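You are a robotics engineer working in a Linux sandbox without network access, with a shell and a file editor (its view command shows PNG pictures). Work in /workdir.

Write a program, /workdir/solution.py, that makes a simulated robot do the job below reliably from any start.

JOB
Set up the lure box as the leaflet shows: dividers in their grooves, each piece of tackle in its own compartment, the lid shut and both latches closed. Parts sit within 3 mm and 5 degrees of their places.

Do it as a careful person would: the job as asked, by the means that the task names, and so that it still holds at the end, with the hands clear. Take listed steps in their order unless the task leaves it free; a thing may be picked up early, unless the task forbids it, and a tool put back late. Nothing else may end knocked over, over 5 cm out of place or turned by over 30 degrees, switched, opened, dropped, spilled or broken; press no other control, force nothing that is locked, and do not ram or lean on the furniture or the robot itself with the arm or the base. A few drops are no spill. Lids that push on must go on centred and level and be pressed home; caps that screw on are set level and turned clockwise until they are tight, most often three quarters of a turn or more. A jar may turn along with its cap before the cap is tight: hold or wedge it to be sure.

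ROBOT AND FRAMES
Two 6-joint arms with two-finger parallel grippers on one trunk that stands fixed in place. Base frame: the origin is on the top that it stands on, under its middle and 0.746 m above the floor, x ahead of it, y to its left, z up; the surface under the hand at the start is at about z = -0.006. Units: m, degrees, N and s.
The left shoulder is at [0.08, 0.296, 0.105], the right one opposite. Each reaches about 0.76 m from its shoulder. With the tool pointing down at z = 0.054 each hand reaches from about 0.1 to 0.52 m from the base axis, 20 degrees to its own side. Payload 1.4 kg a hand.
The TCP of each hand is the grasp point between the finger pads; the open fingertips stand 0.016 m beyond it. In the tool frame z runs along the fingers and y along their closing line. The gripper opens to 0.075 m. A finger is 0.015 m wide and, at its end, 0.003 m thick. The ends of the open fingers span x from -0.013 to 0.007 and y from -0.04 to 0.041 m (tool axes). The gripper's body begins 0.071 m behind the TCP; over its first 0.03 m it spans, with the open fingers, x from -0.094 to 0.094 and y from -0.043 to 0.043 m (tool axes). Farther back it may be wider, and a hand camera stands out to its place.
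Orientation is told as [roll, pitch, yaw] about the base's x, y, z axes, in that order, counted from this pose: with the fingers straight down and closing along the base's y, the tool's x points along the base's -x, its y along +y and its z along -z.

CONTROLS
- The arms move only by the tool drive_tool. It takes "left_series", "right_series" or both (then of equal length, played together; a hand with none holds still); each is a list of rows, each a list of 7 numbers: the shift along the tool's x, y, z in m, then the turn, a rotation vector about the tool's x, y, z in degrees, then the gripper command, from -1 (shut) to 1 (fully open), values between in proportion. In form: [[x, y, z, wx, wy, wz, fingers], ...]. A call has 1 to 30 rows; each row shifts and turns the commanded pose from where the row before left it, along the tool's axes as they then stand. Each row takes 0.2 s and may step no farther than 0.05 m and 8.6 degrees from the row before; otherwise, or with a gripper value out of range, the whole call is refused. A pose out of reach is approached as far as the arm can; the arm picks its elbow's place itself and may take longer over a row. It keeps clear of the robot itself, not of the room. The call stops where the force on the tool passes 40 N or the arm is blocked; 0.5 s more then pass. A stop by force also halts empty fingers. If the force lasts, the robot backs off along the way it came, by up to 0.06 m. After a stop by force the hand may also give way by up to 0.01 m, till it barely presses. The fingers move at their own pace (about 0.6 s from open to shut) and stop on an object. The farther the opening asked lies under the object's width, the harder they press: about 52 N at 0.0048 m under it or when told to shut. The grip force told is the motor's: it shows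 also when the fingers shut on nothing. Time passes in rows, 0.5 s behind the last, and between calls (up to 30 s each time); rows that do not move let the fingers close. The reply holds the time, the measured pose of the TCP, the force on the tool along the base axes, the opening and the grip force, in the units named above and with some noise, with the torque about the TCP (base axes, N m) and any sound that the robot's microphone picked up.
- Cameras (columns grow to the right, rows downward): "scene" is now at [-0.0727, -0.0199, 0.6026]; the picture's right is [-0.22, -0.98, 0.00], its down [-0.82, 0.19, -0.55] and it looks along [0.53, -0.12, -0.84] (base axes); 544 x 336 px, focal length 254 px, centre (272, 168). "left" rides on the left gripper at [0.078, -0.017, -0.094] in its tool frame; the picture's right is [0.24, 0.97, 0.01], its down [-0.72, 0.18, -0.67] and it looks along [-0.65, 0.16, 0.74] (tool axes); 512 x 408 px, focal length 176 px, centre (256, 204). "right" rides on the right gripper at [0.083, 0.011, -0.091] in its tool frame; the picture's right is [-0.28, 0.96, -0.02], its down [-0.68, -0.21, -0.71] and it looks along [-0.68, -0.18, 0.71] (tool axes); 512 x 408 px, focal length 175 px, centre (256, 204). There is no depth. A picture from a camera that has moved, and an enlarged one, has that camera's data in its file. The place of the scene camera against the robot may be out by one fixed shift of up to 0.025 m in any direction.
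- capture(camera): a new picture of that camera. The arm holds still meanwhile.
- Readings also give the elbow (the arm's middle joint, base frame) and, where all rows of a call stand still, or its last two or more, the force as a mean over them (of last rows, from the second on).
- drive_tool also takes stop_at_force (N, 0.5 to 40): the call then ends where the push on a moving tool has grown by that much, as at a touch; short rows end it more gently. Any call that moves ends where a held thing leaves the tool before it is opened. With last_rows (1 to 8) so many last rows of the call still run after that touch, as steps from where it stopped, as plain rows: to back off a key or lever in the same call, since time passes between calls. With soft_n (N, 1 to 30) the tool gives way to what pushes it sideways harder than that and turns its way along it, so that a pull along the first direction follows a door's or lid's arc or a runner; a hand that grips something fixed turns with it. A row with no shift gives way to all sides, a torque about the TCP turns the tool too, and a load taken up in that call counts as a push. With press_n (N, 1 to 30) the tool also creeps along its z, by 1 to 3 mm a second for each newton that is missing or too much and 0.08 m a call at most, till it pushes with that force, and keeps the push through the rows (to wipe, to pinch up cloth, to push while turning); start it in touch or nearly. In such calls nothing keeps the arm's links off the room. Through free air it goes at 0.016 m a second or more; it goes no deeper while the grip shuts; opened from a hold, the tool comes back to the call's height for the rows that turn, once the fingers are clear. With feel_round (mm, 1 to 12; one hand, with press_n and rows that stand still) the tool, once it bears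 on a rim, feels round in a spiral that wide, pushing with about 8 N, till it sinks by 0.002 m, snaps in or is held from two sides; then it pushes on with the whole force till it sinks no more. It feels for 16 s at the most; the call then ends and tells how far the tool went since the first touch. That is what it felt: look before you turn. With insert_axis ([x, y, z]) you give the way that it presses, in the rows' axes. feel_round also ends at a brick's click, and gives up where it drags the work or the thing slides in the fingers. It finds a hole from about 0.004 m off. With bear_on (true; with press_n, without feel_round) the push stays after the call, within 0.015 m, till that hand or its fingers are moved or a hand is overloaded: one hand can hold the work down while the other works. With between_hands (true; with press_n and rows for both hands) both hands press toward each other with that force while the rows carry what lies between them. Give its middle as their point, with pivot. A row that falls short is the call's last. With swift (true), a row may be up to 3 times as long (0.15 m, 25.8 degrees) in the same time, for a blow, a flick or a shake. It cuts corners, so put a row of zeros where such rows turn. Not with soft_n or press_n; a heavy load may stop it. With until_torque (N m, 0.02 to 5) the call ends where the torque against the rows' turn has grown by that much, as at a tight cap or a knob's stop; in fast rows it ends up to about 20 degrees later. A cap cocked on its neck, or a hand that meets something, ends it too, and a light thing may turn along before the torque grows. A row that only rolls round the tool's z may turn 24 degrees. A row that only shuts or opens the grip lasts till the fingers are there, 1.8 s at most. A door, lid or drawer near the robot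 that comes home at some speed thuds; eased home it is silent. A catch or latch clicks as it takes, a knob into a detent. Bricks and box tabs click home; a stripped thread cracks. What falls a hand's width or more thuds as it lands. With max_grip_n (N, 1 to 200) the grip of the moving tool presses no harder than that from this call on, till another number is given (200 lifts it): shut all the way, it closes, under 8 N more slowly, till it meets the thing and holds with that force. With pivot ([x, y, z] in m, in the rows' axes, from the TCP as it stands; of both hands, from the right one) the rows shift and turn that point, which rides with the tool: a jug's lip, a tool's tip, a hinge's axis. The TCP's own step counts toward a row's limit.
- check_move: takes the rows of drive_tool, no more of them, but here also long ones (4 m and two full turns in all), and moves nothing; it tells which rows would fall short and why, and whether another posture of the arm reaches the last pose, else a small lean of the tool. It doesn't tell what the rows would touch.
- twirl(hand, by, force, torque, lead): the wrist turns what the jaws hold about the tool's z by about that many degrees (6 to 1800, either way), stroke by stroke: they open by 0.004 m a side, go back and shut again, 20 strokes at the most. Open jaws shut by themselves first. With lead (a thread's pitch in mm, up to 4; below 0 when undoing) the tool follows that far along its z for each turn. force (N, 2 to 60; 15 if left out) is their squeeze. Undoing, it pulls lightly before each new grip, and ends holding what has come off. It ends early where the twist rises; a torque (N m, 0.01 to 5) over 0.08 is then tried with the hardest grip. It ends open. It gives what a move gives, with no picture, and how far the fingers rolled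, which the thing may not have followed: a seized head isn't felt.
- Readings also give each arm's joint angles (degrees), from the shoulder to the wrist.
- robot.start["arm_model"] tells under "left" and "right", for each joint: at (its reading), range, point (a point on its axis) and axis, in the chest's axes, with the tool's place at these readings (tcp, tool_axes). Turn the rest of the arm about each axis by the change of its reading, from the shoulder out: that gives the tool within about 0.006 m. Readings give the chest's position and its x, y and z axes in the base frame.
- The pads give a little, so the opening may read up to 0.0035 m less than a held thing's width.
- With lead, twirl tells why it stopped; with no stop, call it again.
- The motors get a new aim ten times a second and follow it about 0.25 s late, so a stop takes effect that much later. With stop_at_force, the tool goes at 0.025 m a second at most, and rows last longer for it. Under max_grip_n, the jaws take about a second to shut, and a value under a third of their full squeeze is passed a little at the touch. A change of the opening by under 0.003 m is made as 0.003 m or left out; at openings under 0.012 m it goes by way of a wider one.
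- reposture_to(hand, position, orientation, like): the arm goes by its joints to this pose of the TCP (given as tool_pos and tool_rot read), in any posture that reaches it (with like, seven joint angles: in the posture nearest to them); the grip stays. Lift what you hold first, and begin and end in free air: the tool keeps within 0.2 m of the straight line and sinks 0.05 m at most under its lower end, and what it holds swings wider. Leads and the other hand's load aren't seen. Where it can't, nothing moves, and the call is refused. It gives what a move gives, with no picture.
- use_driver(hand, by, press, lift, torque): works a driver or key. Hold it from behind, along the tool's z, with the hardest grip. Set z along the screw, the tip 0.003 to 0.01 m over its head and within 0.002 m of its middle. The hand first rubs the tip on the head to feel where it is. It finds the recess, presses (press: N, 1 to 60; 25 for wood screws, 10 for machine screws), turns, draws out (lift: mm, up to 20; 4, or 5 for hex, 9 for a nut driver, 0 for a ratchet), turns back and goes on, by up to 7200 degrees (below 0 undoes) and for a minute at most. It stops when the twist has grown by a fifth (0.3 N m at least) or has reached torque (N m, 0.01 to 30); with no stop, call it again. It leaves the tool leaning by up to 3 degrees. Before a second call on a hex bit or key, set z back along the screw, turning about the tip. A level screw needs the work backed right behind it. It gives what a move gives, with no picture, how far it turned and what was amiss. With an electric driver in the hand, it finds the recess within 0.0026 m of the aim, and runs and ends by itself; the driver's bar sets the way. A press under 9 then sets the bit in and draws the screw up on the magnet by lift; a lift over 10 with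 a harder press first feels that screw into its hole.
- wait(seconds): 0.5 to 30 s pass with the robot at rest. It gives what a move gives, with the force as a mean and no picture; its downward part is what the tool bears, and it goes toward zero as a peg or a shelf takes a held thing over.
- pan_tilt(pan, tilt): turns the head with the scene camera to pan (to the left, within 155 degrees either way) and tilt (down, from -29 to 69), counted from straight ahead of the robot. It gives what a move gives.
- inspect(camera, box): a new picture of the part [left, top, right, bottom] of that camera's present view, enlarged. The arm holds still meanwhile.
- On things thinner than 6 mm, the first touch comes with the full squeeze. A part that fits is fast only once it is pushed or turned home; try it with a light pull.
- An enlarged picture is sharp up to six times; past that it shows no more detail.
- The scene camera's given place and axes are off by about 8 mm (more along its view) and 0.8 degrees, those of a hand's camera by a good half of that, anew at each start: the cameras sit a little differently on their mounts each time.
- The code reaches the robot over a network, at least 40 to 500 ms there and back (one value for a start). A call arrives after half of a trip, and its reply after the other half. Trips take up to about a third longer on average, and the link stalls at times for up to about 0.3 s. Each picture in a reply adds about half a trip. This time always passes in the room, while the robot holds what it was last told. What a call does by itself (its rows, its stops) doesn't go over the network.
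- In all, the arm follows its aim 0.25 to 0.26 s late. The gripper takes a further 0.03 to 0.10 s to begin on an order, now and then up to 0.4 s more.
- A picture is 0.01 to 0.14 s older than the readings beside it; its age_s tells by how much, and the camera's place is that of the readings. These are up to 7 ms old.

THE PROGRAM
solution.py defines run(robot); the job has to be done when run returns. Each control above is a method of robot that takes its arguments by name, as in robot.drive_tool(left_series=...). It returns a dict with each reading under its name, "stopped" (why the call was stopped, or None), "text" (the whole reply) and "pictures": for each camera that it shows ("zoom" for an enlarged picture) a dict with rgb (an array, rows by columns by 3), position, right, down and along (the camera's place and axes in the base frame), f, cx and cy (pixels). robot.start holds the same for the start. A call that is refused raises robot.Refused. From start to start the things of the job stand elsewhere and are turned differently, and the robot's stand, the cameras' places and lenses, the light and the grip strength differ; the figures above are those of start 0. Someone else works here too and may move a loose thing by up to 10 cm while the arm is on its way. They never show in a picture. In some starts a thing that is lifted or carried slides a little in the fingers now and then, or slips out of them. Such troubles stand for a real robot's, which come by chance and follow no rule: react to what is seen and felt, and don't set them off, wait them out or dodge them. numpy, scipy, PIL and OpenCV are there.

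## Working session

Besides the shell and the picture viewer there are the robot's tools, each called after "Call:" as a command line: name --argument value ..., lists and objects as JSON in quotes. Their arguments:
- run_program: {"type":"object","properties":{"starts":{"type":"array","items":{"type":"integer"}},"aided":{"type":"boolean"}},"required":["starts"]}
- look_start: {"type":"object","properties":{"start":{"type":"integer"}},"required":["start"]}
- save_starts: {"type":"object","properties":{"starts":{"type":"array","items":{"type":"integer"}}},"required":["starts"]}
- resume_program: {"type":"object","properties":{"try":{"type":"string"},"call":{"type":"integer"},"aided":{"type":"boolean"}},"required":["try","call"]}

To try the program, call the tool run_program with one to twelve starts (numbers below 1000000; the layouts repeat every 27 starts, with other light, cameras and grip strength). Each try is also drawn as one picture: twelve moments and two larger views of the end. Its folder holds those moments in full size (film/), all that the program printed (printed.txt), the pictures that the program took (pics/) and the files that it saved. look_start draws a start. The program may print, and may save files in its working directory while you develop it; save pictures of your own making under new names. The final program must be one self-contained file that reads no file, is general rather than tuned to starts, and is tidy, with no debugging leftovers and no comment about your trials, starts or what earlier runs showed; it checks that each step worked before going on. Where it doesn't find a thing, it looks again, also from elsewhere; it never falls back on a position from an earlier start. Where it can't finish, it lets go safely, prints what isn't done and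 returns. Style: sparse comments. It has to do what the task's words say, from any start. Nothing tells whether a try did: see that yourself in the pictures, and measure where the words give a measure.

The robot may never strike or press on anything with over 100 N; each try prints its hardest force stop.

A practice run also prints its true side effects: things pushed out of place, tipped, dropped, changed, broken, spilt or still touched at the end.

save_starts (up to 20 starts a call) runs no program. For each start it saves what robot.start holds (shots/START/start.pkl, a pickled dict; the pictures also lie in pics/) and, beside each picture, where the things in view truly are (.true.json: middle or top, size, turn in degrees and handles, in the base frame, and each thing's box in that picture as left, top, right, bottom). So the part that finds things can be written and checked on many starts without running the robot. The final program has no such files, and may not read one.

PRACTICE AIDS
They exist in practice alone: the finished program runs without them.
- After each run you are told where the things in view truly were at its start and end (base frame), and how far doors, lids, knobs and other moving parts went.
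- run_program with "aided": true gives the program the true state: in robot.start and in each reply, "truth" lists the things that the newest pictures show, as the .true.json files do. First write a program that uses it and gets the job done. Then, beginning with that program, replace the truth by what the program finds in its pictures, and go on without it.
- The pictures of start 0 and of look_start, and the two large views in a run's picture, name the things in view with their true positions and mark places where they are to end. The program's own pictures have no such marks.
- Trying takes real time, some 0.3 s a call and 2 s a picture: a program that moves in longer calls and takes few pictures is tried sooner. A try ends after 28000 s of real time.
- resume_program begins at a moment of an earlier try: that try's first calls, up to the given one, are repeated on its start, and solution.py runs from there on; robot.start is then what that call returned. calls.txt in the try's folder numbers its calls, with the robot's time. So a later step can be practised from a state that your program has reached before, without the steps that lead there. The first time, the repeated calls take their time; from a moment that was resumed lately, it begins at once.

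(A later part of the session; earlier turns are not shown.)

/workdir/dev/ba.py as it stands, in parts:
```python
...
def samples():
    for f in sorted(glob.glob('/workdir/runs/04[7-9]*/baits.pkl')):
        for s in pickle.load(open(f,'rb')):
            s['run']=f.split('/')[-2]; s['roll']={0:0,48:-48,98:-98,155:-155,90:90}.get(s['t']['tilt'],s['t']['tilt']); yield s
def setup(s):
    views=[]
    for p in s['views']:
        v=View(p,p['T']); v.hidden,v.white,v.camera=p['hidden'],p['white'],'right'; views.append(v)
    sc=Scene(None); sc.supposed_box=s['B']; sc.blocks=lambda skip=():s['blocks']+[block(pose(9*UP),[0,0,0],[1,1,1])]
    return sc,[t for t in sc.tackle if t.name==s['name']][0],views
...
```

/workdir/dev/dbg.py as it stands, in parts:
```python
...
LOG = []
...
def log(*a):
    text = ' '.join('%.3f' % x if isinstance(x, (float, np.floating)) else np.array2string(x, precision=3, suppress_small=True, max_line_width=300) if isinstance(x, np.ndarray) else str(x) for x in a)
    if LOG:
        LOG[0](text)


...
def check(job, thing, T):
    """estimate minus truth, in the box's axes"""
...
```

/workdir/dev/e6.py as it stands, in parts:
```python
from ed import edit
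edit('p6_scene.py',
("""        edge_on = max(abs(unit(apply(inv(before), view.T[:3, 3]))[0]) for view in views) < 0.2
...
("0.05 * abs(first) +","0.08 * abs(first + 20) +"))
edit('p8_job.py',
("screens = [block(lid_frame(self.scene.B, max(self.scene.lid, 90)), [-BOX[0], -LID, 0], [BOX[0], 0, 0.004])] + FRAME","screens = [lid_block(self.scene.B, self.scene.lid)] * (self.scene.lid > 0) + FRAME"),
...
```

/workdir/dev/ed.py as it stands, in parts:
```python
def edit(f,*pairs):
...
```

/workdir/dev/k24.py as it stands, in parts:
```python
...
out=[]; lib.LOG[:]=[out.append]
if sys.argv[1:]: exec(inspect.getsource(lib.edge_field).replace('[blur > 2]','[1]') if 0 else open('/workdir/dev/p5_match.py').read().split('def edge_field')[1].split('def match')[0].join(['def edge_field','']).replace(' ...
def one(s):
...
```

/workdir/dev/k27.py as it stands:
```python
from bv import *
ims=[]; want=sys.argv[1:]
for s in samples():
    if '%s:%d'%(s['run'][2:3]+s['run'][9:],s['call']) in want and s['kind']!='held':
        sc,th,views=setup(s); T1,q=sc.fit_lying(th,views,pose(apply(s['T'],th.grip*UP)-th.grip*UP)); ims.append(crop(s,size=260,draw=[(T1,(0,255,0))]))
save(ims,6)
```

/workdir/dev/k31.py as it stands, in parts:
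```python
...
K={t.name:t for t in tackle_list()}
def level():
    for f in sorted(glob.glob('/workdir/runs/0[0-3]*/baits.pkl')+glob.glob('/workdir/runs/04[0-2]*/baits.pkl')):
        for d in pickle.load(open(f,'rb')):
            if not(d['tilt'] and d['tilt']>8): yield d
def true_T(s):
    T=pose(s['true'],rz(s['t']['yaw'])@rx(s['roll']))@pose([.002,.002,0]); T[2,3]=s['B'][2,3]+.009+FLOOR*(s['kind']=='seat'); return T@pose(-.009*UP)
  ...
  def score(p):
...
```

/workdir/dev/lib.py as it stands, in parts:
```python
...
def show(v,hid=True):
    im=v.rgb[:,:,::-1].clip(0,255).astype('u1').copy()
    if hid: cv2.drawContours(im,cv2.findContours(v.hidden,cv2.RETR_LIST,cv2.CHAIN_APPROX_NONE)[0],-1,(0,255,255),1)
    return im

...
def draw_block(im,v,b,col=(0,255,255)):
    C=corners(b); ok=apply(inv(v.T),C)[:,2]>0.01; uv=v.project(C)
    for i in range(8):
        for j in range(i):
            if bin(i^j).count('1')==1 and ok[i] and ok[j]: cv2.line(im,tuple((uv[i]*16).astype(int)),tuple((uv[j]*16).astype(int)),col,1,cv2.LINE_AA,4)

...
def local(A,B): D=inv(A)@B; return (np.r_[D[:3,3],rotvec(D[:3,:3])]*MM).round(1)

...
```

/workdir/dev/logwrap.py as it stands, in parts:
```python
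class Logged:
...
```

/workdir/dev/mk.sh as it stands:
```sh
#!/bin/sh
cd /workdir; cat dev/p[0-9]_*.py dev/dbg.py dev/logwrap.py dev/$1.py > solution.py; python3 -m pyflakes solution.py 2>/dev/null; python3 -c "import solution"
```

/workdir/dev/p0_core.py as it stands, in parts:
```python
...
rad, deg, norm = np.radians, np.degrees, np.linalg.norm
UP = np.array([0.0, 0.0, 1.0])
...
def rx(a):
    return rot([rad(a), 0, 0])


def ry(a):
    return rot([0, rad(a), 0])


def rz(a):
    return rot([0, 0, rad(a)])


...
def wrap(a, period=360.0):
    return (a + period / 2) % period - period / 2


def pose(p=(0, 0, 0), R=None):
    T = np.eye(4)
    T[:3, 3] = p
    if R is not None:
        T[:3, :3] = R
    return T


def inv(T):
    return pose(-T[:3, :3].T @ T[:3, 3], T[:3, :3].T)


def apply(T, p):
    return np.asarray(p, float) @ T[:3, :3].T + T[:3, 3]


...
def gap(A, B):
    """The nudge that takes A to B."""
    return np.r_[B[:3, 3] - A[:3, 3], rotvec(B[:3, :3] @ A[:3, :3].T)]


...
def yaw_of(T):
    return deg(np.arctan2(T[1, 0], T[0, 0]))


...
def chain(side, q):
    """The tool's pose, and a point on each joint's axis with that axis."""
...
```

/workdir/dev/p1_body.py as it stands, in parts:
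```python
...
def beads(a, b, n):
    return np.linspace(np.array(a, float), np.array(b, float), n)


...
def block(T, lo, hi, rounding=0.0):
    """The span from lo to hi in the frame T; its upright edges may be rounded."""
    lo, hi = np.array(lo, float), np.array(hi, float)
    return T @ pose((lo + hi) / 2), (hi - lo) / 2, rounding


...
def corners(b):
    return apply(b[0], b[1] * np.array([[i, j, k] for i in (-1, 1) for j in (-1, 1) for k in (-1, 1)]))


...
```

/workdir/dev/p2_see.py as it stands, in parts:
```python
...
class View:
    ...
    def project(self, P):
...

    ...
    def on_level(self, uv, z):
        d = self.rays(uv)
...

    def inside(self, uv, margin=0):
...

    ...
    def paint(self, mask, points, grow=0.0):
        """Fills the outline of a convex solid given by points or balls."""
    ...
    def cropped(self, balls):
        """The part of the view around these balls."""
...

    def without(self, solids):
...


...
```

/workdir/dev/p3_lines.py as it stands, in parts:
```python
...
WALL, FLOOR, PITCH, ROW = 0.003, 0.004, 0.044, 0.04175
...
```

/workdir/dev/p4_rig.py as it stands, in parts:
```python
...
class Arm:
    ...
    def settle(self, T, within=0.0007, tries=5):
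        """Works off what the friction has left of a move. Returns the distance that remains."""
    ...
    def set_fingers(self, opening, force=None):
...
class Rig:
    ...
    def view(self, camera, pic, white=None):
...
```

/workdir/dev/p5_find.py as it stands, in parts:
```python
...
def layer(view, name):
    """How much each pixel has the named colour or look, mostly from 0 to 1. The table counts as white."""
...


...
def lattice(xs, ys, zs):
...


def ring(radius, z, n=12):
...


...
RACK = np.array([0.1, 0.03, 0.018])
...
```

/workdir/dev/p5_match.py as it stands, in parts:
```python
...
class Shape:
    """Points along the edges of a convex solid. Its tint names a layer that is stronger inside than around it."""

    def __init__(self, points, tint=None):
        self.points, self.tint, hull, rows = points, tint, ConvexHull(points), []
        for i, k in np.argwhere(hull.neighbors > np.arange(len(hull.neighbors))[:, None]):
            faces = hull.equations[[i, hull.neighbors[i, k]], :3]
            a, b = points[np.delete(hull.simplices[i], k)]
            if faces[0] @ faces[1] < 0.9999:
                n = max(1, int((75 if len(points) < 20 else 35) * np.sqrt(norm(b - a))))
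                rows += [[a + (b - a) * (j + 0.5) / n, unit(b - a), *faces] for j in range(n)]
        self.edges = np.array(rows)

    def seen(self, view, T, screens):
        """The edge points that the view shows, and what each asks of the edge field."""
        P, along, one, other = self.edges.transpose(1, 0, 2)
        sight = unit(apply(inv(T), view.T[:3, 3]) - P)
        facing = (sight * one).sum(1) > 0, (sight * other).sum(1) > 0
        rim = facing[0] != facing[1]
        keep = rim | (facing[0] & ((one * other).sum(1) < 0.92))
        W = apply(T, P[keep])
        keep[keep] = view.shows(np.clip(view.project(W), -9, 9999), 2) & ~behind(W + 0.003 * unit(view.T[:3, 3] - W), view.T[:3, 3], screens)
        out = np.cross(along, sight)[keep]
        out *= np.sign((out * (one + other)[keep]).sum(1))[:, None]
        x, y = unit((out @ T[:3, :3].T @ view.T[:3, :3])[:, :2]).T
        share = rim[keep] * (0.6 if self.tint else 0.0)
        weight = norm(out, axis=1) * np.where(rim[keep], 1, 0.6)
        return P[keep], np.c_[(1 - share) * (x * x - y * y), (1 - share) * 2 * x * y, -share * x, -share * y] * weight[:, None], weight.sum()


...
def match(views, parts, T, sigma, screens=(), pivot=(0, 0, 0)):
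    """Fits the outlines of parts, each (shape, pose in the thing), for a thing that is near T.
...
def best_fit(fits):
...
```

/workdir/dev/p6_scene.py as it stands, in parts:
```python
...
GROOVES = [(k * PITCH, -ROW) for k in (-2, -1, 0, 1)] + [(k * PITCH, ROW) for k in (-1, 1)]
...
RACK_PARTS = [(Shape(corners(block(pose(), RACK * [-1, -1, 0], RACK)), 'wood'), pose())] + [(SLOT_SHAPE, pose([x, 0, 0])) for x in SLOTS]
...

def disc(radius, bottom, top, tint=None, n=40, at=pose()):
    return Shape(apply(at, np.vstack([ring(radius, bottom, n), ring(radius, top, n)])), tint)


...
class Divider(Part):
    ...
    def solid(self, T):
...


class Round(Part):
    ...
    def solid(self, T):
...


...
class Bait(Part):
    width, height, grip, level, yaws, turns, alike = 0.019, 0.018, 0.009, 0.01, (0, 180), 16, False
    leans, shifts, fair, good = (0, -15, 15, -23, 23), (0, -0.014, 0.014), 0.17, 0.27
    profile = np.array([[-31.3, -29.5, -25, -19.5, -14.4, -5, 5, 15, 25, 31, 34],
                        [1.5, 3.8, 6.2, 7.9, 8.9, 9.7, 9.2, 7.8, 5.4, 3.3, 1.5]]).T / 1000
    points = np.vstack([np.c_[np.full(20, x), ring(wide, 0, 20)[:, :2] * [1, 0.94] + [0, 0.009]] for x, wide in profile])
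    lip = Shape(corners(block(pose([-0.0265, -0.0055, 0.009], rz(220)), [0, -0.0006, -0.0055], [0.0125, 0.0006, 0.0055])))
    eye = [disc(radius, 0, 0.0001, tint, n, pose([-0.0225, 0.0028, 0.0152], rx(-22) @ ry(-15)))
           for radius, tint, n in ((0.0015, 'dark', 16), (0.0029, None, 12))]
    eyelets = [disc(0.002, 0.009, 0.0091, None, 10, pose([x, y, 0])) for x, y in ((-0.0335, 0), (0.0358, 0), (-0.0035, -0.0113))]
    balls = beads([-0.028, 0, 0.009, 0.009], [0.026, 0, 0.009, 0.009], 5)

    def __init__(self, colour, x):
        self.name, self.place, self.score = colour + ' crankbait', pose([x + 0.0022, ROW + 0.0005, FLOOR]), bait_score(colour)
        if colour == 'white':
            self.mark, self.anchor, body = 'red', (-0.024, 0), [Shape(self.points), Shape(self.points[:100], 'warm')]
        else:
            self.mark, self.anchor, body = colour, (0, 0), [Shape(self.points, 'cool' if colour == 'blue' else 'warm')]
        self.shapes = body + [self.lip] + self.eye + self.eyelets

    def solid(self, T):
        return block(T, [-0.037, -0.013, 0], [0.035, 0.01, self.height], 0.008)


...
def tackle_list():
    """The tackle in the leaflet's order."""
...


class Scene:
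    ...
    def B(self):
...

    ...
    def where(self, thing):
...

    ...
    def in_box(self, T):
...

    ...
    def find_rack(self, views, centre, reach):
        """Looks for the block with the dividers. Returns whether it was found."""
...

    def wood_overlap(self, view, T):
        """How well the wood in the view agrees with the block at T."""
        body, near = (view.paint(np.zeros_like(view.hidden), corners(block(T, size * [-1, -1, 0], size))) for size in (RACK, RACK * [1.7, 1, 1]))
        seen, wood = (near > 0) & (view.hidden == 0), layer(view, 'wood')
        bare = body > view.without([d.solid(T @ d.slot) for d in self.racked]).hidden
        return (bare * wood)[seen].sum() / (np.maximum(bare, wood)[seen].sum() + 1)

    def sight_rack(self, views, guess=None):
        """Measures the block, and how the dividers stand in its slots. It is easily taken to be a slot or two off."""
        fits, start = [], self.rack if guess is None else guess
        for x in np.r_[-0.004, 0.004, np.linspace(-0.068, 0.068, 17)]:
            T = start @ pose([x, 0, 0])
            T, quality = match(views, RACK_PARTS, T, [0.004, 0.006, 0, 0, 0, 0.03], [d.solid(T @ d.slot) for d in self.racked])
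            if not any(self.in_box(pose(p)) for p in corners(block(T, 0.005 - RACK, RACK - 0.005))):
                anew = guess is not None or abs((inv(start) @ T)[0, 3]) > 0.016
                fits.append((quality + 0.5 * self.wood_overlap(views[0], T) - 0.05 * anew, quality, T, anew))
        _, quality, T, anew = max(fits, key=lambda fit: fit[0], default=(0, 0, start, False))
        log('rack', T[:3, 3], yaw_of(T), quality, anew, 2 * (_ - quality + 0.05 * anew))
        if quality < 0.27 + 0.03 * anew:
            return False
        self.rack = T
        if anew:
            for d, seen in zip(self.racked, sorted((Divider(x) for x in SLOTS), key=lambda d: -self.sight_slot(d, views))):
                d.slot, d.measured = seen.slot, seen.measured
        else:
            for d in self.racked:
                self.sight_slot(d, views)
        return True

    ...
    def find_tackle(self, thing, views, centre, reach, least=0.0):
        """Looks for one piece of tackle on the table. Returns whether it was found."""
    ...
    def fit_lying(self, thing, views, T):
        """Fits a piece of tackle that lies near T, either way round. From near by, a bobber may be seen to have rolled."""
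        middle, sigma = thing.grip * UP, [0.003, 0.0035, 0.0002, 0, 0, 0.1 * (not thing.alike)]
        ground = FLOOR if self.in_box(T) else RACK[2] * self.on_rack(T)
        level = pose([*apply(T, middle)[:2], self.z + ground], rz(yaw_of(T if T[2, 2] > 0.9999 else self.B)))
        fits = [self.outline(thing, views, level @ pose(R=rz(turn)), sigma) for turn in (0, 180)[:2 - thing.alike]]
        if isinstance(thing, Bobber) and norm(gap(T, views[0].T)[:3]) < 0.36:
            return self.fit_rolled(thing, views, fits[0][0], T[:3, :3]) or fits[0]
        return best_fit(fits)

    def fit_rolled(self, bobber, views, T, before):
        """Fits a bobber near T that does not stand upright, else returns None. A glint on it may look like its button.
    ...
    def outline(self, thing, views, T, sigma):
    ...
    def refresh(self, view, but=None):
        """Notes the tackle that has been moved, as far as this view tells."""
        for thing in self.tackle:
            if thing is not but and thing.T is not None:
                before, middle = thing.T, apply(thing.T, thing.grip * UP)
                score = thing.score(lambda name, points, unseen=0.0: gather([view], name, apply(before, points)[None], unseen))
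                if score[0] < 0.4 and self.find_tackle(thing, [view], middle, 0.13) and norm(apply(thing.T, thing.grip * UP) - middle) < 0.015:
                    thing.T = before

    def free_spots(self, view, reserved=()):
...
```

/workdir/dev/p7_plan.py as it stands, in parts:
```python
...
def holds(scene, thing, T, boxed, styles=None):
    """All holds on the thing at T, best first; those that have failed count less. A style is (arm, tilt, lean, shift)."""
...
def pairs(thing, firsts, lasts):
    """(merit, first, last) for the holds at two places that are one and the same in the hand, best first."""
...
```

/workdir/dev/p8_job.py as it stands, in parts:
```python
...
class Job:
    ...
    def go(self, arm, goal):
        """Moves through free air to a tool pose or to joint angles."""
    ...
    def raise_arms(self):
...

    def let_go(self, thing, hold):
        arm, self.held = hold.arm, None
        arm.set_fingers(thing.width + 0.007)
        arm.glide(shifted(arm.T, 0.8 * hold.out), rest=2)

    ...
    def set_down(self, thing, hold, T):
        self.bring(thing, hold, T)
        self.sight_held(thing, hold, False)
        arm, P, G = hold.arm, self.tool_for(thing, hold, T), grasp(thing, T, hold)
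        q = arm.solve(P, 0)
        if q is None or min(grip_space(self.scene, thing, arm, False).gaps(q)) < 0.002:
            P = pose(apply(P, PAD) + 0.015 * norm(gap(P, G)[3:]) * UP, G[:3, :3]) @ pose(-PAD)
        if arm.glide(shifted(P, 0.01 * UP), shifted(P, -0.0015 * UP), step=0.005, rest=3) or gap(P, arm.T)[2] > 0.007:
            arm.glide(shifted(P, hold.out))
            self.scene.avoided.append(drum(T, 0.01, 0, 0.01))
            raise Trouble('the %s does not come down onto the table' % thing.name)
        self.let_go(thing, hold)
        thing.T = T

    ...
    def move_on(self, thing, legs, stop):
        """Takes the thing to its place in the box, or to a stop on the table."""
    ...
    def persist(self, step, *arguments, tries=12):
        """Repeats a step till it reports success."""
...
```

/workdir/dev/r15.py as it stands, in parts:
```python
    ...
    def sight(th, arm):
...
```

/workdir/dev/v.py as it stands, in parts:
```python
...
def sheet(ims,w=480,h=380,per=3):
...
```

```bash
cd /workdir/dev; mkdir -p /workdir/keep046 && cp p[0-9]_*.py /workdir/keep046/; cat ed.py; python3 - <<'E'
from ed import edit
edit('p5_match.py',
('''    """Points along the edges of a convex solid. Its tint names a layer that is stronger inside than around it."""

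    def __init__(self, points, tint=None):
        self.points, self.tint, hull, rows = points, tint, ConvexHull(points), []
''','''    """Points along the edges of a convex solid. Its tint names a layer that is stronger inside than around it.

    It shows only from its side: a direction, and the least cosine between that and the line of sight.
    """

    def __init__(self, points, tint=None, side=(UP, -2)):
        self.points, self.tint, self.side, hull, rows = points, tint, side, ConvexHull(points), []
'''),
('''        keep = rim | (facing[0] & ((one * other).sum(1) < 0.92))
''','''        keep = (rim | (facing[0] & ((one * other).sum(1) < 0.92))) & (sight @ self.side[0] > self.side[1])
'''))
edit('p6_scene.py',
('''def disc(radius, bottom, top, tint=None, n=40, at=pose()):
    return Shape(apply(at, np.vstack([ring(radius, bottom, n), ring(radius, top, n)])), tint)
''','''def disc(radius, bottom, top, tint=None, n=40, at=pose(), side=(UP, -2)):
    return Shape(apply(at, np.vstack([ring(radius, bottom, n), ring(radius, top, n)])), tint, side)
'''),
(('    profile = np.array([[-31.3','    balls = beads([-0.028'),'''    profile = np.array([[-30.7, -29.5, -25, -19.5, -14.4, -5, 5, 15, 25.4, 31.6, 33],
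                        [0.9, 3.8, 5.9, 7.9, 8.9, 9.7, 9.2, 7.8, 5.2, 2.5, 1.4],
                        [2.4, 6.9, 9, 9, 9, 9, 9, 9, 9, 7.1, 3.4]]).T / 1000
    points = np.vstack([np.c_[np.full(20, x), ring(1, 0, 20)[:, :2] * radii + [0, 0.009]] for x, *radii in profile])
    lip = Shape(apply(pose([-0.0265, -0.0055, 0.009], rz(220)),
                      np.vstack([lattice([x], [-0.0006, 0.0006], [-z, z]) for x, z in ((0, 0.0054), (0.0123, 0.0083))])), None, ([0, -1, 0], -0.6))
    eyes = [disc(radius, 0, 0.0001, tint, n, pose([-0.0226, 0.0028, 0.009 + 0.008 * s], rx(-23 * s) @ ry(-10 * s)), ([0, 0.47, 0.88 * s], 0.25))
            for radius, tint, n in ((0.0015, 'dark', 16), (0.0028, None, 12)) for s in (1, -1)]
    eyelets = [disc(0.0021, 0.009, 0.0091, None, 10, pose([x, y, 0]), ([0, np.sign(y), 0], -0.5))
               for x, y in ((-0.0335, 0), (0.0354, 0), (-0.0029, -0.0113))]
'''),
('self.eye + self.eyelets','self.eyes + self.eyelets'),
("leans, shifts, fair, good = (0, -15, 15, -23, 23), (0, -0.014, 0.014), 0.17, 0.27","leans, shifts, rests, fair, good = (0, -15, 15, -23, 23), (0, -0.014, 0.014), (-48, -98, -155, 128, 90), 0.17, 0.27"))
E
sed -n '/^class Bait/,/^class Handle/p' p6_scene.py
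cat > k32.py <<'E'
from k31 import *
OLD=types.ModuleType('old'); exec(''.join(open(f).read() for f in sorted(glob.glob('/workdir/keep046/p*.py'))),OLD.__dict__); KO={t.name:t for t in OLD.tackle_list()}
def one(d):
    rng=np.random.default_rng(d['call']); R=[]
    for v in d['views']:
      T0=d['true']@pose([*rng.normal(size=2)*.002,0],rz(rng.normal()*3))
      for M,th in((OLD.match,KO[d['name']]),(match,K[d['name']])):
        f=lambda T: M([v],[(s,pose()) for s in th.shapes],T,[.003,.0035,.0002,0,0,.1],d['screens'],.009*UP)
        T,q=f(T0); _,qf=f(T0@pose(R=rz(180)))
        R.append([*local(d['true'],T)[[0,1,5]],q,qf,M is match,{'hover':0,'seat':1,'held':2}[d['kind']]+(v.camera=='scene')])
    return R
from multiprocessing import Pool
with Pool(2) as P: R=np.array(sum(P.imap(one,level()),[]))
for k in range(4):
  for new in(0,1):
    r=R[(R[:,-1]==k)&(R[:,-2]==new)]; print('%d %d n%d mean %s sd %s q %s flip margin %s'%(k,new,len(r),r[:,:3].mean(0).round(1),r[:,:3].std(0).round(1),np.percentile(r[:,3],[0,10,50]).round(2),np.percentile(r[:,3]-r[:,4],[0,10,50]).round(2)))
E
timeout 500 python3 k32.py; cat /tmp/snap.log
```

```text
def edit(f,*pairs):
    p='/workdir/dev/'+f; s=open(p).read()
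    for a,b in pairs:
        if isinstance(a,tuple):
            assert s.count(a[0])==1,(f,a,s.count(a[0])); i=s.index(a[0]); j=s.index(a[1],i) if a[1] else len(s); s=s[:i]+b+s[j:]
        else:
            assert s.count(a)==1,(f,a,s.count(a)); s=s.replace(a,b)
    open(p,'w').write(s)
class Bait(Part):
    width, height, grip, level, yaws, turns, alike = 0.019, 0.018, 0.009, 0.01, (0, 180), 16, False
    leans, shifts, rests, fair, good = (0, -15, 15, -23, 23), (0, -0.014, 0.014), (-48, -98, -155, 128, 90), 0.17, 0.27
    profile = np.array([[-30.7, -29.5, -25, -19.5, -14.4, -5, 5, 15, 25.4, 31.6, 33],
                        [0.9, 3.8, 5.9, 7.9, 8.9, 9.7, 9.2, 7.8, 5.2, 2.5, 1.4],
                        [2.4, 6.9, 9, 9, 9, 9, 9, 9, 9, 7.1, 3.4]]).T / 1000
    points = np.vstack([np.c_[np.full(20, x), ring(1, 0, 20)[:, :2] * radii + [0, 0.009]] for x, *radii in profile])
    lip = Shape(apply(pose([-0.0265, -0.0055, 0.009], rz(220)),
                      np.vstack([lattice([x], [-0.0006, 0.0006], [-z, z]) for x, z in ((0, 0.0054), (0.0123, 0.0083))])), None, ([0, -1, 0], -0.6))
    eyes = [disc(radius, 0, 0.0001, tint, n, pose([-0.0226, 0.0028, 0.009 + 0.008 * s], rx(-23 * s) @ ry(-10 * s)), ([0, 0.47, 0.88 * s], 0.25))
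            for radius, tint, n in ((0.0015, 'dark', 16), (0.0028, None, 12)) for s in (1, -1)]
    eyelets = [disc(0.0021, 0.009, 0.0091, None, 10, pose([x, y, 0]), ([0, np.sign(y), 0], -0.5))
               for x, y in ((-0.0335, 0), (0.0354, 0), (-0.0029, -0.0113))]
    balls = beads([-0.028, 0, 0.009, 0.009], [0.026, 0, 0.009, 0.009], 5)

    def __init__(self, colour, x):
        self.name, self.place, self.score = colour + ' crankbait', pose([x + 0.0022, ROW + 0.0005, FLOOR]), bait_score(colour)
        if colour == 'white':
            self.mark, self.anchor, body = 'red', (-0.024, 0), [Shape(self.points), Shape(self.points[:100], 'warm')]
        else:
            self.mark, self.anchor, body = colour, (0, 0), [Shape(self.points, 'cool' if colour == 'blue' else 'warm')]
        self.shapes = body + [self.lip] + self.eyes + self.eyelets

    def solid(self, T):
        return block(T, [-0.037, -0.013, 0], [0.035, 0.01, self.height], 0.008)


class Handle(Part):
0 0 n37 mean [-0.6  0.5 -0.2] sd [2.3 1.7 0.8] q [0.2  0.26 0.36] flip margin [0.06 0.1  0.2 ]
0 1 n37 mean [-0.7  0.5  0.1] sd [1.9 1.7 0.5] q [0.23 0.33 0.45] flip margin [0.1  0.18 0.27]
1 0 n43 mean [-0.5 -1.1  0.1] sd [1.4 0.6 0.7] q [0.3  0.33 0.46] flip margin [0.04 0.14 0.25]
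1 1 n43 mean [-0.8 -1.   0.3] sd [0.6 0.6 0.5] q [0.39 0.45 0.5 ] flip margin [0.13 0.23 0.3 ]
2 0 n27 mean [ 0.3 -1.1 -0.3] sd [1.4 0.9 1.1] q [0.19 0.22 0.28] flip margin [0.01 0.06 0.12]
2 1 n27 mean [-0.8 -0.9  0.6] sd [0.8 0.7 0.7] q [0.24 0.26 0.48] flip margin [0.11 0.18 0.26]
3 0 n27 mean [ 0.3 -0.6 -0.3] sd [1.  1.5 2.2] q [0.   0.   0.27] flip margin [-0.11  0.    0.06]
3 1 n27 mean [-0.1 -0.8 -0.6] sd [0.8 1.4 1.8] q [0.   0.   0.35] flip margin [-0.1  0.   0.1]
046_start435 695 696 203
046_start428 726 727 213
046_start429 715 716 215
046_start430 882 883 224
046_start431 817 818 232
046_start432 1049 1050 244
```

```bash
cd /workdir/dev; cat > k33.py <<'E'
from k31 import *
def one(d):
    rng=np.random.default_rng(d['call'])
    if 'roll' in d: sc,th,views=setup(d); true=true_T(d); scr=d['blocks']; roll=d['roll']
    else: th,views,true,scr,roll=K[d['name']],d['views'][:1],d['true'],d['screens'],0
    mid=.009*UP; T0=pose(apply(true,mid)-mid,rz(yaw_of(true)))@pose([*rng.normal(size=2)*.002,0],rz(rng.normal()*3))
    F=[[match(views,[(s,pose()) for s in th.shapes],T0@pose(mid,rz(t)@rx(r))@pose(-mid),[.003,.0035,.0002,0,0,.1] if r==0 else [.003,.002,.002,0,.05,.05],scr,mid) for r in (0,)+th.rests] for t in(0,180)]
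    return d['run'][2:3]+d['run'][9:],d['call'],d['name'][0],d['kind'][0],roll,np.array([[q for _,q in f] for f in F])
from multiprocessing import Pool
with Pool(2) as P: R=list(P.imap(one,itertools.chain(samples(),(d for d in level() if d['kind']!='held'))))
pickle.dump(R,open('/tmp/k33.pkl','wb'))
for r in R:
    if r[4]: print(*r[:5],(r[5]*100).astype(int).tolist(),'%.2f'%(r[5][:,1:].max()-r[5][:,0].max()))
print('level'); L=sorted((r for r in R if not r[4]),key=lambda r:r[5][:,0].max()-r[5][:,1:].max())
for r in L[:6]: print(*r[:5],(r[5]*100).astype(int).tolist())
E
timeout 570 python3 k33.py; cat /tmp/snap.log | tail -2
```

```text
7427 124 o l -48 [[19, 50, 22, 14, 34, 25], [20, 28, 22, 23, 25, 25]] 0.29
7427 164 w l 90 [[14, 30, 32, 14, 35, 40], [11, 13, 27, 15, 13, 25]] 0.26
7427 167 w l 90 [[17, 18, 26, 21, 22, 36], [13, 20, 26, 12, 18, 22]] 0.19
7427 170 w l 90 [[15, 20, 26, 21, 15, 38], [13, 19, 23, 13, 15, 21]] 0.23
7427 182 w l 90 [[17, 27, 28, 18, 29, 35], [15, 12, 26, 22, 16, 22]] 0.17
7427 185 w l 90 [[17, 21, 8, 21, 22, 37], [11, 19, 26, 12, 16, 20]] 0.20
7427 188 w l 90 [[15, 19, 22, 20, 14, 38], [13, 18, 26, 14, 18, 23]] 0.23
7427 201 w l 129 [[19, 32, 30, 19, 37, 35], [16, 17, 29, 20, 17, 28]] 0.18
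7427 204 w l 129 [[20, 22, 15, 14, 34, 19], [14, 16, 13, 13, 14, 11]] 0.15
7427 207 w l 129 [[24, 22, 15, 19, 33, 19], [16, 18, 16, 14, 14, 13]] 0.09
7427 220 w l -155 [[29, 20, 21, 42, 24, 23], [17, 21, 16, 18, 19, 17]] 0.14
7427 223 w l -155 [[24, 22, 33, 51, 24, 26], [20, 25, 21, 17, 25, 23]] 0.27
7427 226 w l -155 [[21, 17, 31, 46, 17, 25], [19, 33, 23, 17, 24, 28]] 0.25
7427 238 w l -98 [[17, 26, 49, 17, 31, 34], [16, 24, 30, 18, 23, 27]] 0.31
7427 242 w l -98 [[15, 16, 45, 22, 20, 33], [10, 22, 20, 9, 20, 18]] 0.29
7427 245 w l -98 [[13, 17, 46, 23, 22, 30], [12, 23, 23, 11, 20, 20]] 0.33
7427 258 w l -48 [[21, 44, 30, 28, 31, 43], [12, 13, 20, 20, 20, 24]] 0.23
7428 78 b l -48 [[16, 49, 22, 19, 31, 26], [15, 21, 23, 19, 26, 26]] 0.34
7428 125 w l -48 [[27, 36, 19, 29, 36, 25], [13, 18, 23, 9, 16, 21]] 0.09
7431 150 o l 90 [[16, 28, 27, 15, 27, 47], [22, 18, 32, 16, 24, 37]] 0.26
7431 169 w l 90 [[19, 30, 37, 20, 32, 40], [14, 21, 33, 13, 26, 32]] 0.21
7431 172 w l 90 [[14, 20, 37, 22, 16, 43], [13, 27, 20, 13, 24, 29]] 0.29
7431 175 w l 90 [[14, 20, 35, 22, 20, 38], [12, 25, 22, 9, 21, 26]] 0.24
7431 188 w l 90 [[16, 26, 38, 17, 27, 38], [13, 20, 25, 11, 21, 23]] 0.22
7431 191 w l 90 [[23, 31, 36, 35, 24, 51], [18, 35, 32, 16, 33, 35]] 0.28
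7431 194 w l 90 [[18, 26, 37, 30, 31, 50], [14, 30, 28, 14, 28, 34]] 0.33
7431 207 w l 126 [[20, 41, 33, 17, 50, 32], [16, 18, 25, 13, 19, 17]] 0.30
7434 94 b l -48 [[18, 42, 18, 10, 24, 21], [18, 16, 17, 19, 16, 19]] 0.24
7434 97 b l -48 [[18, 48, 25, 18, 31, 24], [19, 15, 29, 24, 15, 28]] 0.29
7434 100 b l -48 [[15, 50, 19, 15, 31, 21], [12, 15, 30, 27, 11, 29]] 0.35
7434 112 b l -98 [[12, 16, 45, 13, 16, 24], [9, 27, 33, 11, 23, 28]] 0.33
7434 115 b l -98 [[15, 21, 43, 10, 20, 25], [8, 14, 24, 18, 11, 25]] 0.28
7434 118 b l -98 [[15, 24, 44, 20, 20, 22], [12, 18, 20, 20, 17, 27]] 0.29
7434 129 b s -155 [[16, 18, 19, 48, 17, 13], [18, 21, 14, 21, 18, 15]] 0.30
7434 153 w l -48 [[25, 47, 23, 20, 35, 28], [20, 27, 18, 26, 18, 19]] 0.22
7434 157 w l -48 [[20, 52, 32, 22, 31, 28], [12, 21, 22, 21, 30, 23]] 0.32
7434 160 w l -48 [[18, 50, 29, 18, 28, 23], [12, 14, 13, 14, 12, 19]] 0.32
7434 178 w l -98 [[15, 23, 48, 27, 25, 30], [15, 38, 32, 16, 28, 35]] 0.33
7434 184 w l -98 [[13, 26, 49, 21, 24, 29], [12, 19, 21, 22, 17, 33]] 0.36
7434 187 w l -98 [[14, 27, 48, 19, 21, 27], [10, 13, 17, 17, 16, 18]] 0.34
7434 204 w l -155 [[24, 18, 17, 42, 22, 24], [20, 23, 14, 17, 16, 16]] 0.18
level
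7431 156 w l 0 [[32, 26, 27, 38, 28, 34], [24, 30, 18, 16, 26, 21]]
4222 457 o s 0 [[43, 33, 29, 29, 39, 48], [18, 13, 40, 35, 21, 18]]
7431 153 w l 0 [[32, 26, 21, 28, 32, 28], [23, 27, 25, 17, 25, 24]]
4225 1289 o s 0 [[44, 31, 43, 24, 38, 25], [22, 22, 27, 20, 27, 22]]
4223 643 w h 0 [[24, 16, 16, 20, 16, 15], [14, 19, 14, 11, 16, 13]]
4223 621 w h 0 [[23, 15, 15, 19, 16, 14], [9, 14, 14, 10, 10, 12]]
046_start434 648 649 203
046_start436 680 681 209
```

```bash
cd /workdir/dev; python3 - <<'E'
from ed import edit
edit('p6_scene.py',
("(-48, -98, -155, 128, 90), 0.17, 0.27","(-48, -98, -155, 128, 90), 0.17, 0.3"),
('''either way round. From near by, a bobber may be seen to have rolled."""''','''either way round. A bobber or a bait may be seen to have rolled."""'''),
("rz(yaw_of(T if T[2, 2] > 0.9999 else self.B)))","rz(yaw_of(self.B if T[2, 2] < 0.9999 and thing.alike else T)))"),
('''            return self.fit_rolled(thing, views, fits[0][0], T[:3, :3]) or fits[0]
        return best_fit(fits)

    def fit_rolled(''','''            return self.fit_tipped(thing, views, fits[0][0], T[:3, :3]) or fits[0]
        if isinstance(thing, Bait) and best_fit(fits)[1] < 0.31:
            return self.fit_rolled(thing, views, level, best_fit(fits)[1]) or best_fit(fits)
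        return best_fit(fits)

    def fit_rolled(self, bait, views, T, flat_quality):
        """Fits a bait near T that has rolled off its flank, else returns None.

        On the table it is told as lying flat; in the box, as rolled by what a hand can undo in one go.
        """
        middle = bait.grip * UP
        S, quality = best_fit(self.outline(bait, views, T @ pose(middle, rz(turn) @ rx(roll)) @ pose(-middle), [0.003, 0.002, 0.002, 0, 0.05, 0.05])
                              for turn in (0, 180) for roll in bait.rests)
        log('keeled', quality, flat_quality, deg(np.arctan2(S[2, 1], S[2, 2])))
        if quality < max(0.33, flat_quality + 0.12):
            return None
        centre = views[0].on_level(views[0].project(apply(S, middle)), T[2, 3] + bait.grip)
        return pose(centre, rz(yaw_of(S)) @ rx(-36 * self.in_box(T))) @ pose(-middle), quality

    def fit_tipped('''))
edit('p8_job.py',
('''    def let_go(self, thing, hold):
        arm, self.held = hold.arm, None
        arm.set_fingers(thing.width + 0.007)''','''    def let_go(self, thing, hold, slack=0.007):
        arm, self.held = hold.arm, None
        arm.set_fingers(thing.width + slack)'''),
('''        self.let_go(thing, hold)
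        thing.T = T''','''        if gap(P, arm.T)[2] > 0.002:
            arm.settle(P, 0.002, 1)
        self.let_go(thing, hold, thing.slack)
        thing.T = T'''))
E
grep -n "def apart" -A4 p0_core.py; sed -n '/def settle/,/def press/p' p4_rig.py; sed -i 's/fit_rolled/fit_tipped/' bv.py k24.py k26.py k27.py bb.py 2>/dev/null
R=$(ls ../runs/0{34,37,38,39,40,41,46}*/snaps.pkl | cut -d/ -f3); timeout 560 python3 rk.py $R 2>&1 | tail -5
```

```text
83:def apart(A, B):
84-    """The distance between two poses, with a turn counted as its way at 5 cm from the axis."""
85-    return norm(gap(A, B) * [1, 1, 1, 0.05, 0.05, 0.05])
86-
87-
    def settle(self, T, within=0.0007, tries=5):
        """Works off what the friction has left of a move. Returns the distance that remains."""
        for attempt in range(tries + 1):
            miss = gap(self.T, T)
            if attempt == tries or max(norm(miss[:3]), norm(miss[3:]) / 15) < within * (1 + attempt / tries):
                return norm(miss[:3])
            weight = np.array([1, 1, 1, 0.08, 0.08, 0.08])
            J = jacobian(self.side, self.q) * weight[:, None]
            moving = np.ones(6, bool)
            for least in (0.05, 0.1, None):
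                turn = np.linalg.solve((J * moving).T @ (J * moving) + np.eye(6) * 0.0004 ** 2, (J * moving).T @ (weight * miss))
                if least:
                    moving &= np.abs(turn) > least
            sense = np.where(moving, np.sign(turn), self.sense)
            usual = self.aim_for(self.q + turn, sense)
            aim = np.where(sense == self.sense, np.clip(self.aim + turn, usual - 0.7, usual + 0.7), usual - 0.15 * sense)
            self.sense = sense
            if self.send([aim]):
                return norm(gap(self.T, T)[:3])

    def give(self, q, point, force):
        """By how much the joints yield when a point of the tool pushes with this force."""
        return deg(jacobian(self.side, q)).T @ np.r_[force, np.cross(fk(self.side, q)[:3, :3] @ point, force)] / self.STIFFNESS

    def press(self, T, point, force):
[('4216', 8, 0), ('4218', 18, 0), ('4219', 6, 0), ('4220', 7, 1), ('4222', 6, 0), ('4223', 7, 1), ('4224', 6, 0), ('4225', 6, 0), ('7232', 7, 1), ('7235', 9, 1), ('7236', 7, 1), ('7237', 7, 1), ('7238', 12, 3), ('7240', 7, 1), ('7241', 7, 1), ('7242', 7, 1), ('8216', 9, 1), ('8217', 8, 7), ('8218', 8, 1), ('8219', 7, 1), ('8221', 12, 1), ('8223', 7, 1), ('8225', 7, 1), ('8228', 11, 1), ('8229', 19, 4), ('9216', 13, 1), ('9219', 7, 1), ('9221', 11, 1), ('9231', 7, 1), ('9238', 14, 3), ('9241', 7, 1), ('9242', 7, 1), ('0219', 7, 1), ('0241', 7, 1), ('0266', 13, 1), ('0300', 7, 1), ('0302', 25, 1), ('0303', 7, 1), ('0304', 7, 1), ('0306', 12, 1), ('0307', 8, 1), ('1302', 12, 1), ('1304', 7, 1), ('1307', 9, 1), ('1416', 7, 1), ('1417', 11, 1), ('1418', 15, 3), ('1419', 7, 1), ('1420', 7, 1), ('1421', 7, 1), ('6427', 17, 3), ('6428', 9, 1), ('6429', 7, 1), ('6430', 7, 1), ('6431', 7, 1), ('6432', 11, 1), ('6434', 7, 1), ('6435', 7, 1),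 ('6436', 7, 1)]
```

```bash
cd /workdir/dev; python3 - <<'E'
from ed import edit
edit('p6_scene.py',
(('    def wood_overlap(self','        _, quality, T, anew = max(fits'),'''    def wood_overlap(self, view, T):
        """How well the wood in the view agrees with the block at T."""
        seen, wood = (rack_mask(view, T, 1.7) > 0) & (view.hidden == 0), layer(view, 'wood')
        bare = rack_mask(view, T) > view.without([d.solid(T @ d.slot) for d in self.racked]).hidden
        return (bare * wood)[seen].sum() / (np.maximum(bare, wood)[seen].sum() + 1)

    def sight_rack(self, views, guess=None):
        """Measures the block, and how the dividers stand in its slots. It is easily taken to be some slots off."""
        def wood_on(T):
            return layer(views[0], 'wood')[rack_mask(views[0], T) > views[0].hidden].sum() + 20

        fits, start = [], self.rack if guess is None else guess
        starts = [start @ pose([x, 0, 0]) for x in np.r_[-0.004, 0.004, np.linspace(-0.136, 0.136, 33)]]
        most = max(map(wood_on, starts))
        for T in starts[:2] + [T for T in starts[2:] if wood_on(T) > 0.7 * most]:
            T, quality = match(views, RACK_PARTS, T, [0.004, 0.006, 0, 0, 0, 0.03], [d.solid(T @ d.slot) for d in self.racked])
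            if not any(self.in_box(pose(p)) for p in corners(block(T, 0.005 - RACK, RACK - 0.005))):
                anew = guess is not None or abs((inv(start) @ T)[0, 3]) > 0.016
                fits.append((quality + 0.5 * (self.wood_overlap(views[0], T) + wood_on(T) / most) - 0.05 * anew, quality, T, anew))
'''),
('''def disc(radius''','''def rack_mask(view, T, stretch=1.0):
    return view.paint(np.zeros_like(view.hidden), corners(block(T, RACK * [-stretch, -1, 0], RACK * [stretch, 1, 1])))


def disc(radius'''),
("2 * (_ - quality + 0.05 * anew))","2 * (_ - quality + 0.05 * anew) - 1, len(fits))"))
E
cat > k34.py <<'E'
from rk import *
OLD=types.ModuleType('old'); exec(''.join(open(f).read() for f in sorted(glob.glob('/workdir/keep046/p*.py'))+['dbg.py']),OLD.__dict__)
out=[]; lib.LOG[:]=[out.append]
def err(T,true):
    if T is None: return None
    e=local(true,T); return (int(e[0]),int(e[1]),int(wrap(e[5],180)))
def one(s):
    true=pose([.1445,-.599,s['true'][2,3]],rz(-95)) if '427' in s['run'] else s['true']; r=[]
    if s['kind']=='find':
        for old in(0,1):
            sc,views=setup(s); out.clear()
            if old: sc.__class__=OLD.Scene
            ok=sc.find_rack(views,sc.B[:3,3],.65); r.append(err(sc.rack,true) if ok else None)
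            if not old: msg=[o.split(']')[1] for o in out]
    else:
        rng=np.random.default_rng(s['call']); msg=[]
        for k in(0,rng.choice([-7,-5,-4,-2,-1,1,2,4,5,7])):
            sc,views=setup(s); out.clear()
            if k: sc.rack=true@pose([k*.017+rng.normal()*.002,rng.normal()*.004,0],rz(rng.normal()))
            ok=sc.sight_rack(views); r.append(err(sc.rack,true) if ok else None); msg+=[int(k),out[0].split(']')[1]]
    return s['run'][2:3]+s['run'][9:],s['call'],s['kind'],r,msg
from multiprocessing import Pool
kind=sys.argv[1]; n=0
with Pool(2) as P:
    for r in P.imap(one,(s for k,s in enumerate(samples()) if s['kind']==kind and (kind=='find' or k%4==0 or '427' in s['run']) and not('427' in s['run'] and s['call']>180))):
        n+=1
        if any(e is None or max(map(abs,e))>(14 if kind=='find' else 3) for e in r[3]) : print(*r,flush=True)
print(n)
E
timeout 570 python3 k34.py find
```

```text
7238 50 find [None, None] [' 70.793 0.048 True 0.171 25']
7238 54 find [None, None] [' 46.903 0.194 True 0.275 10']
7238 62 find [(23, 3, 0), (-118, 3, 0)] [' -94.856 0.376 True 0.103 21', ' -94.251 0.375 True 0.043 21']
8217 47 find [None, None] [' -62.747 0.073 True 0.186 26']
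8217 51 find [None, None] [' 139.633 0.063 True -0.000 19']
8217 56 find [None, None] [' -71.877 0.270 True 0.630 24']
8217 62 find [None, None] [' 97.026 0.274 True -0.141 35']
8217 68 find [None, None] [' -81.836 0.244 True 0.055 35']
8217 74 find [None, None] [' 112.025 0.391 True 0.595 21', ' 112.651 0.168 True 0.231 20']
8218 47 find [(-34, 1, 0), (-34, 1, 0)] [' -38.476 0.554 True 0.370 8', ' -38.370 0.480 True 0.360 7']
8229 57 find [None, None] [' -77.375 0.080 True 0.175 23']
8229 60 find [None, None] [' -93.868 0.021 True 0.000 24']
8229 67 find [None, None] [' -96.015 0.261 True 0.161 22']
8229 73 find [(-15, -12, 0), (-15, -12, 0)] [' 65.501 0.504 True 0.348 19', ' 65.513 0.477 True 0.340 19']
9238 50 find [None, None] [' -92.109 0.031 True 0.207 24']
9238 54 find [None, None] [' -93.918 0.158 True 0.035 13']
9238 62 find [(73, 1, 0), (-33, 1, 0)] [' 85.658 0.380 True 0.059 21', ' 85.781 0.374 True 0.039 21']
1418 49 find [None, None] [' 82.338 0.098 True -0.122 13']
1418 53 find [None, None] [' 12.398 0.092 True 0.018 17']
6427 48 find [None, None] [' 95.090 0.039 True 0.265 11']
6427 52 find [None, None] [' -70.307 0.009 True -0.266 5']
6427 60 find [(-12, -6, 0), (-120, -7, 0)] [' -94.234 0.383 True 0.073 19', ' -94.524 0.384 True 0.072 19']
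```

```bash
cd /workdir/dev; timeout 575 python3 k34.py hand
```

```text
4218 49 hand [(33, 0, 0), None] [0, ' -37.886 0.344 True 0.620 9', -7, ' -38.243 0.298 True 0.505 3']
4218 187 hand [(34, 0, 0), (34, 0, 0)] [0, ' -37.027 0.416 True 0.760 8', 1, ' -37.098 0.420 False 0.759 8']
4218 236 hand [(34, 0, 0), (33, 0, 0)] [0, ' -36.721 0.513 True 0.764 15', 1, ' -36.238 0.502 False 0.797 15']
4218 268 hand [(34, 0, 0), (33, 0, 0)] [0, ' -36.587 0.523 True 0.802 15', 2, ' -36.615 0.529 False 0.809 15']
4218 300 hand [(34, 0, 0), (0, 0, 0)] [0, ' -36.611 0.526 True 0.776 15', -7, ' -36.656 0.439 True 0.655 4']
8217 85 hand [(0, 0, 0), None] [0, ' 106.020 0.342 False 0.197 19', 4, ' 106.038 0.281 True 0.196 23']
8218 51 hand [(-34, 0, 0), (-34, 0, 0)] [0, ' 142.244 0.459 True 0.613 9', -2, ' 142.725 0.425 False 0.621 11']
8221 184 hand [(0, 0, 0), (-98, 0, 0)] [0, ' 40.097 0.556 False 0.303 21', -2, ' 40.160 0.712 True 0.151 25']
8229 104 hand [(5, 0, 0), (5, 0, 0)] [0, ' -114.495 0.484 True 0.779 19', 4, ' -114.371 0.508 True 0.569 16']
0303 58 hand [(0, 0, 0), None] [0, ' 137.979 0.342 False 0.517 19', 1, ' 137.695 0.294 True 0.681 18']
1302 203 hand [(0, 0, 0), (-33, 0, 0)] [0, ' -3.299 0.615 False 0.693 20', -2, ' -2.970 0.615 False 0.647 20']
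1418 200 hand [(0, 0, 0), (-102, 0, 0)] [0, ' -128.322 0.448 False 0.899 20', -7, ' -127.970 0.918 True 0.041 20']
6427 142 hand [(18, 0, 0), (-15, 0, 0)] [0, ' -94.891 0.344 True 0.474 13', -7, ' -95.045 0.335 True 0.415 12']
6427 175 hand [(16, 0, 0), (17, 0, 0)] [0, ' -94.694 0.340 True 0.504 18', 4, ' -94.938 0.362 True 0.574 16']
118
```

```bash
cd /workdir/dev; sed -i 's/fits.append((quality + 0.5 \* (self.wood_overlap/fits.append((min(quality, 0.65) + 0.5 * (self.wood_overlap/' p6_scene.py; cat > k35.py <<'E'
from rk import *
from v import sheet
lib.LOG[:]=[print]; ims=[]
for run,calls in (('038_start218',(47,51)),('034_start218',(49,)),('039_start238',(62,)),('038_start229',(104,)),('040_start303',(58,))):
  for s in samples(run):
    if s['call'] in calls:
        sc,views=setup(s); v=views[0]
        sc.find_rack(views,sc.B[:3,3],.65) if s['kind']=='find' else sc.sight_rack(views)
        c=v.cropped(np.array([[*s['true'][:3,3],.15]]))
        im=(255*(show(c)/255)**.7).astype('u1')
        for T,col in ((s['true'],(0,0,255)),(sc.rack,(0,255,0))): draw_block(im,c,block(T,RACK*[-1,-1,0],RACK),col)
        ims+=[im,np.dstack([(layer(c,'wood')*255).astype('u1')]*3)]
sheet(ims,360,290,4)
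E
python3 k35.py
```

```text
rack [ 0.489 -0.351 -0.006] 142.244 0.459 True 0.613 9
rack [ 0.488 -0.352 -0.006] -38.476 0.554 True 0.370 8
rack [ 0.488 -0.352 -0.006] -38.370 0.480 True 0.360 7
rack [ 0.489 -0.352 -0.006] -37.886 0.344 True 0.620 9
rack [ 0.145 -0.622 -0.006] 85.658 0.380 True 0.059 21
rack [ 0.145 -0.622 -0.006] 85.781 0.374 True 0.039 21
rack [ 0.03  -0.829 -0.002] -114.495 0.484 True 0.779 19
rack [ 0.376 -0.408 -0.002] 137.979 0.342 False 0.517 19
```

View /tmp/a.png

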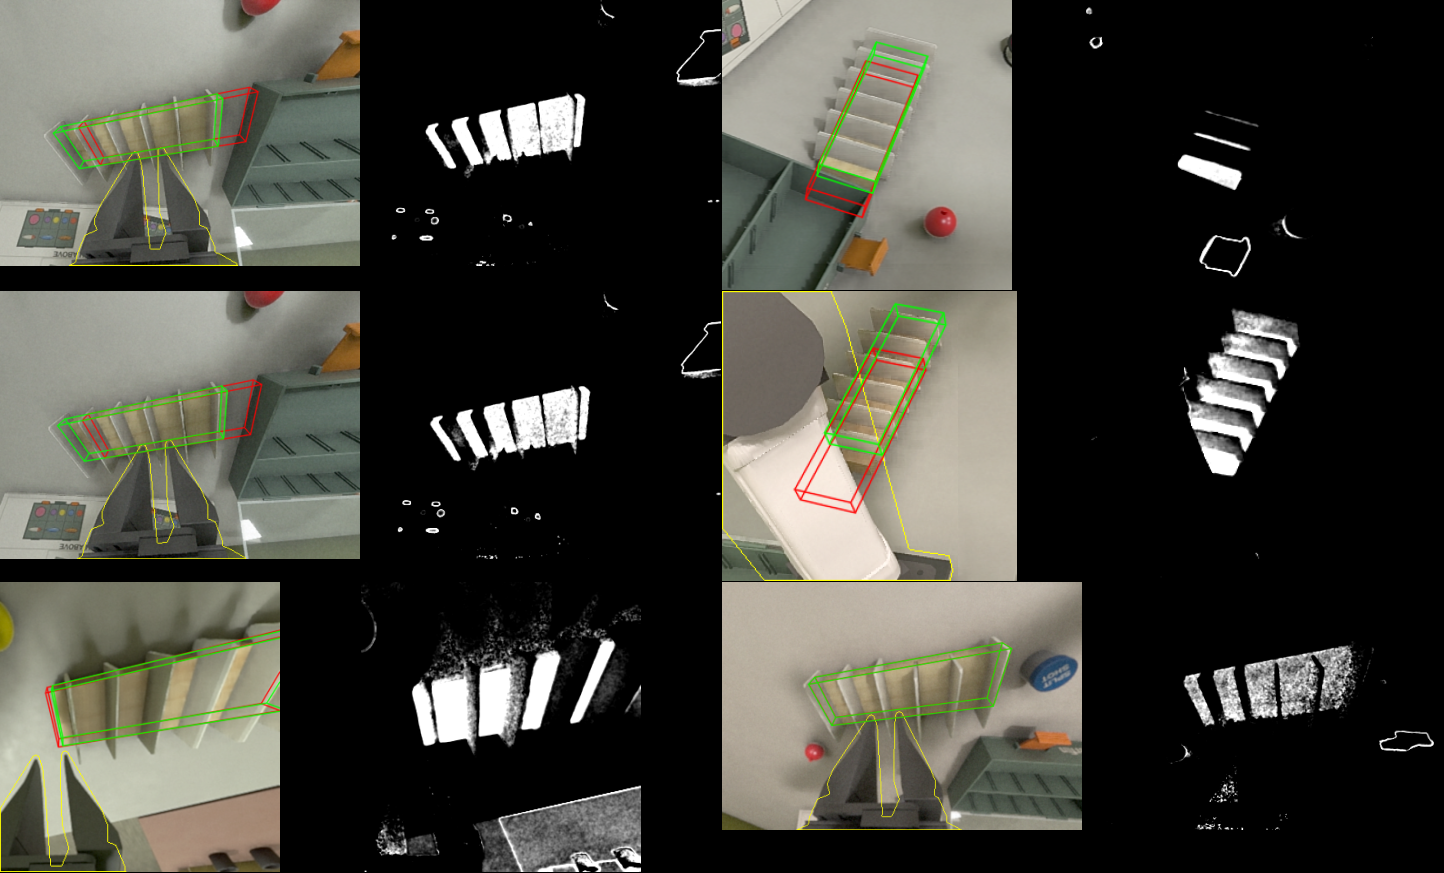

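```bash
cd /workdir/dev; python3 - <<'E'
from ed import edit
edit('p6_scene.py',
('''                if score[0] < 0.4 and self.find_tackle(thing, [view], middle, 0.13) and norm(apply(thing.T, thing.grip * UP) - middle) < 0.015:
                    thing.T = before
''','''                if score[0] < 0.4 and self.find_tackle(thing, [view], middle, 0.13):
                    whole = view.inside(view.project(corners(thing.solid(thing.T)))).all()
                    if not whole or norm(apply(thing.T, thing.grip * UP) - middle) < 0.015:
                        thing.T = before
'''))
E
cat > r16.py <<'E'


JOB = []


def run(robot):
    robot = Logged(robot) if type(robot).__name__!='Replay' else robot
    job = Job(robot); sc = job.scene; JOB.append(job); rig = job.rig
    job.raise_arms(); job.persist(job.survey); rng = np.random.default_rng(int(abs(sc.B[0, 3]) * 1e6))
    for g in GROOVES:
        d = Divider(0); d.slot = None; d.seat = d.place = pose([*g, FLOOR]); sc.dividers.append(d)
    for th, n in zip(sc.tackle[5:], rng.permutation([-1, -2, 1])):
        for k in range(abs(n)):
            try:
                T = sc.where(th); styles = [(job.arms['right'], t, l, 0) for t in (0, -15, -30, 20) for l in (-23, -15, 15, 23)]
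                S = T @ pose(th.grip * UP + 0.001 * UP, rx(34 * np.sign(n))) @ pose(-th.grip * UP)
                legs = pairs(th, holds(sc, th, T, False, styles), holds(sc, th, S, False, styles))
                if legs: job.move_on(th, legs, S); th.T = T
            except Trouble as e: log('TROUBLE', e)
        log('== stow', th.name, n)
        try: job.persist(job.stow, th); print(th.name, n, check(job, th, sc.where(th)))
        except Trouble as e: log('FAILED', e); print('FAILED', th.name, n, e)
        if job.held: break
E
./mk.sh r16
```

```text
(no output)
```

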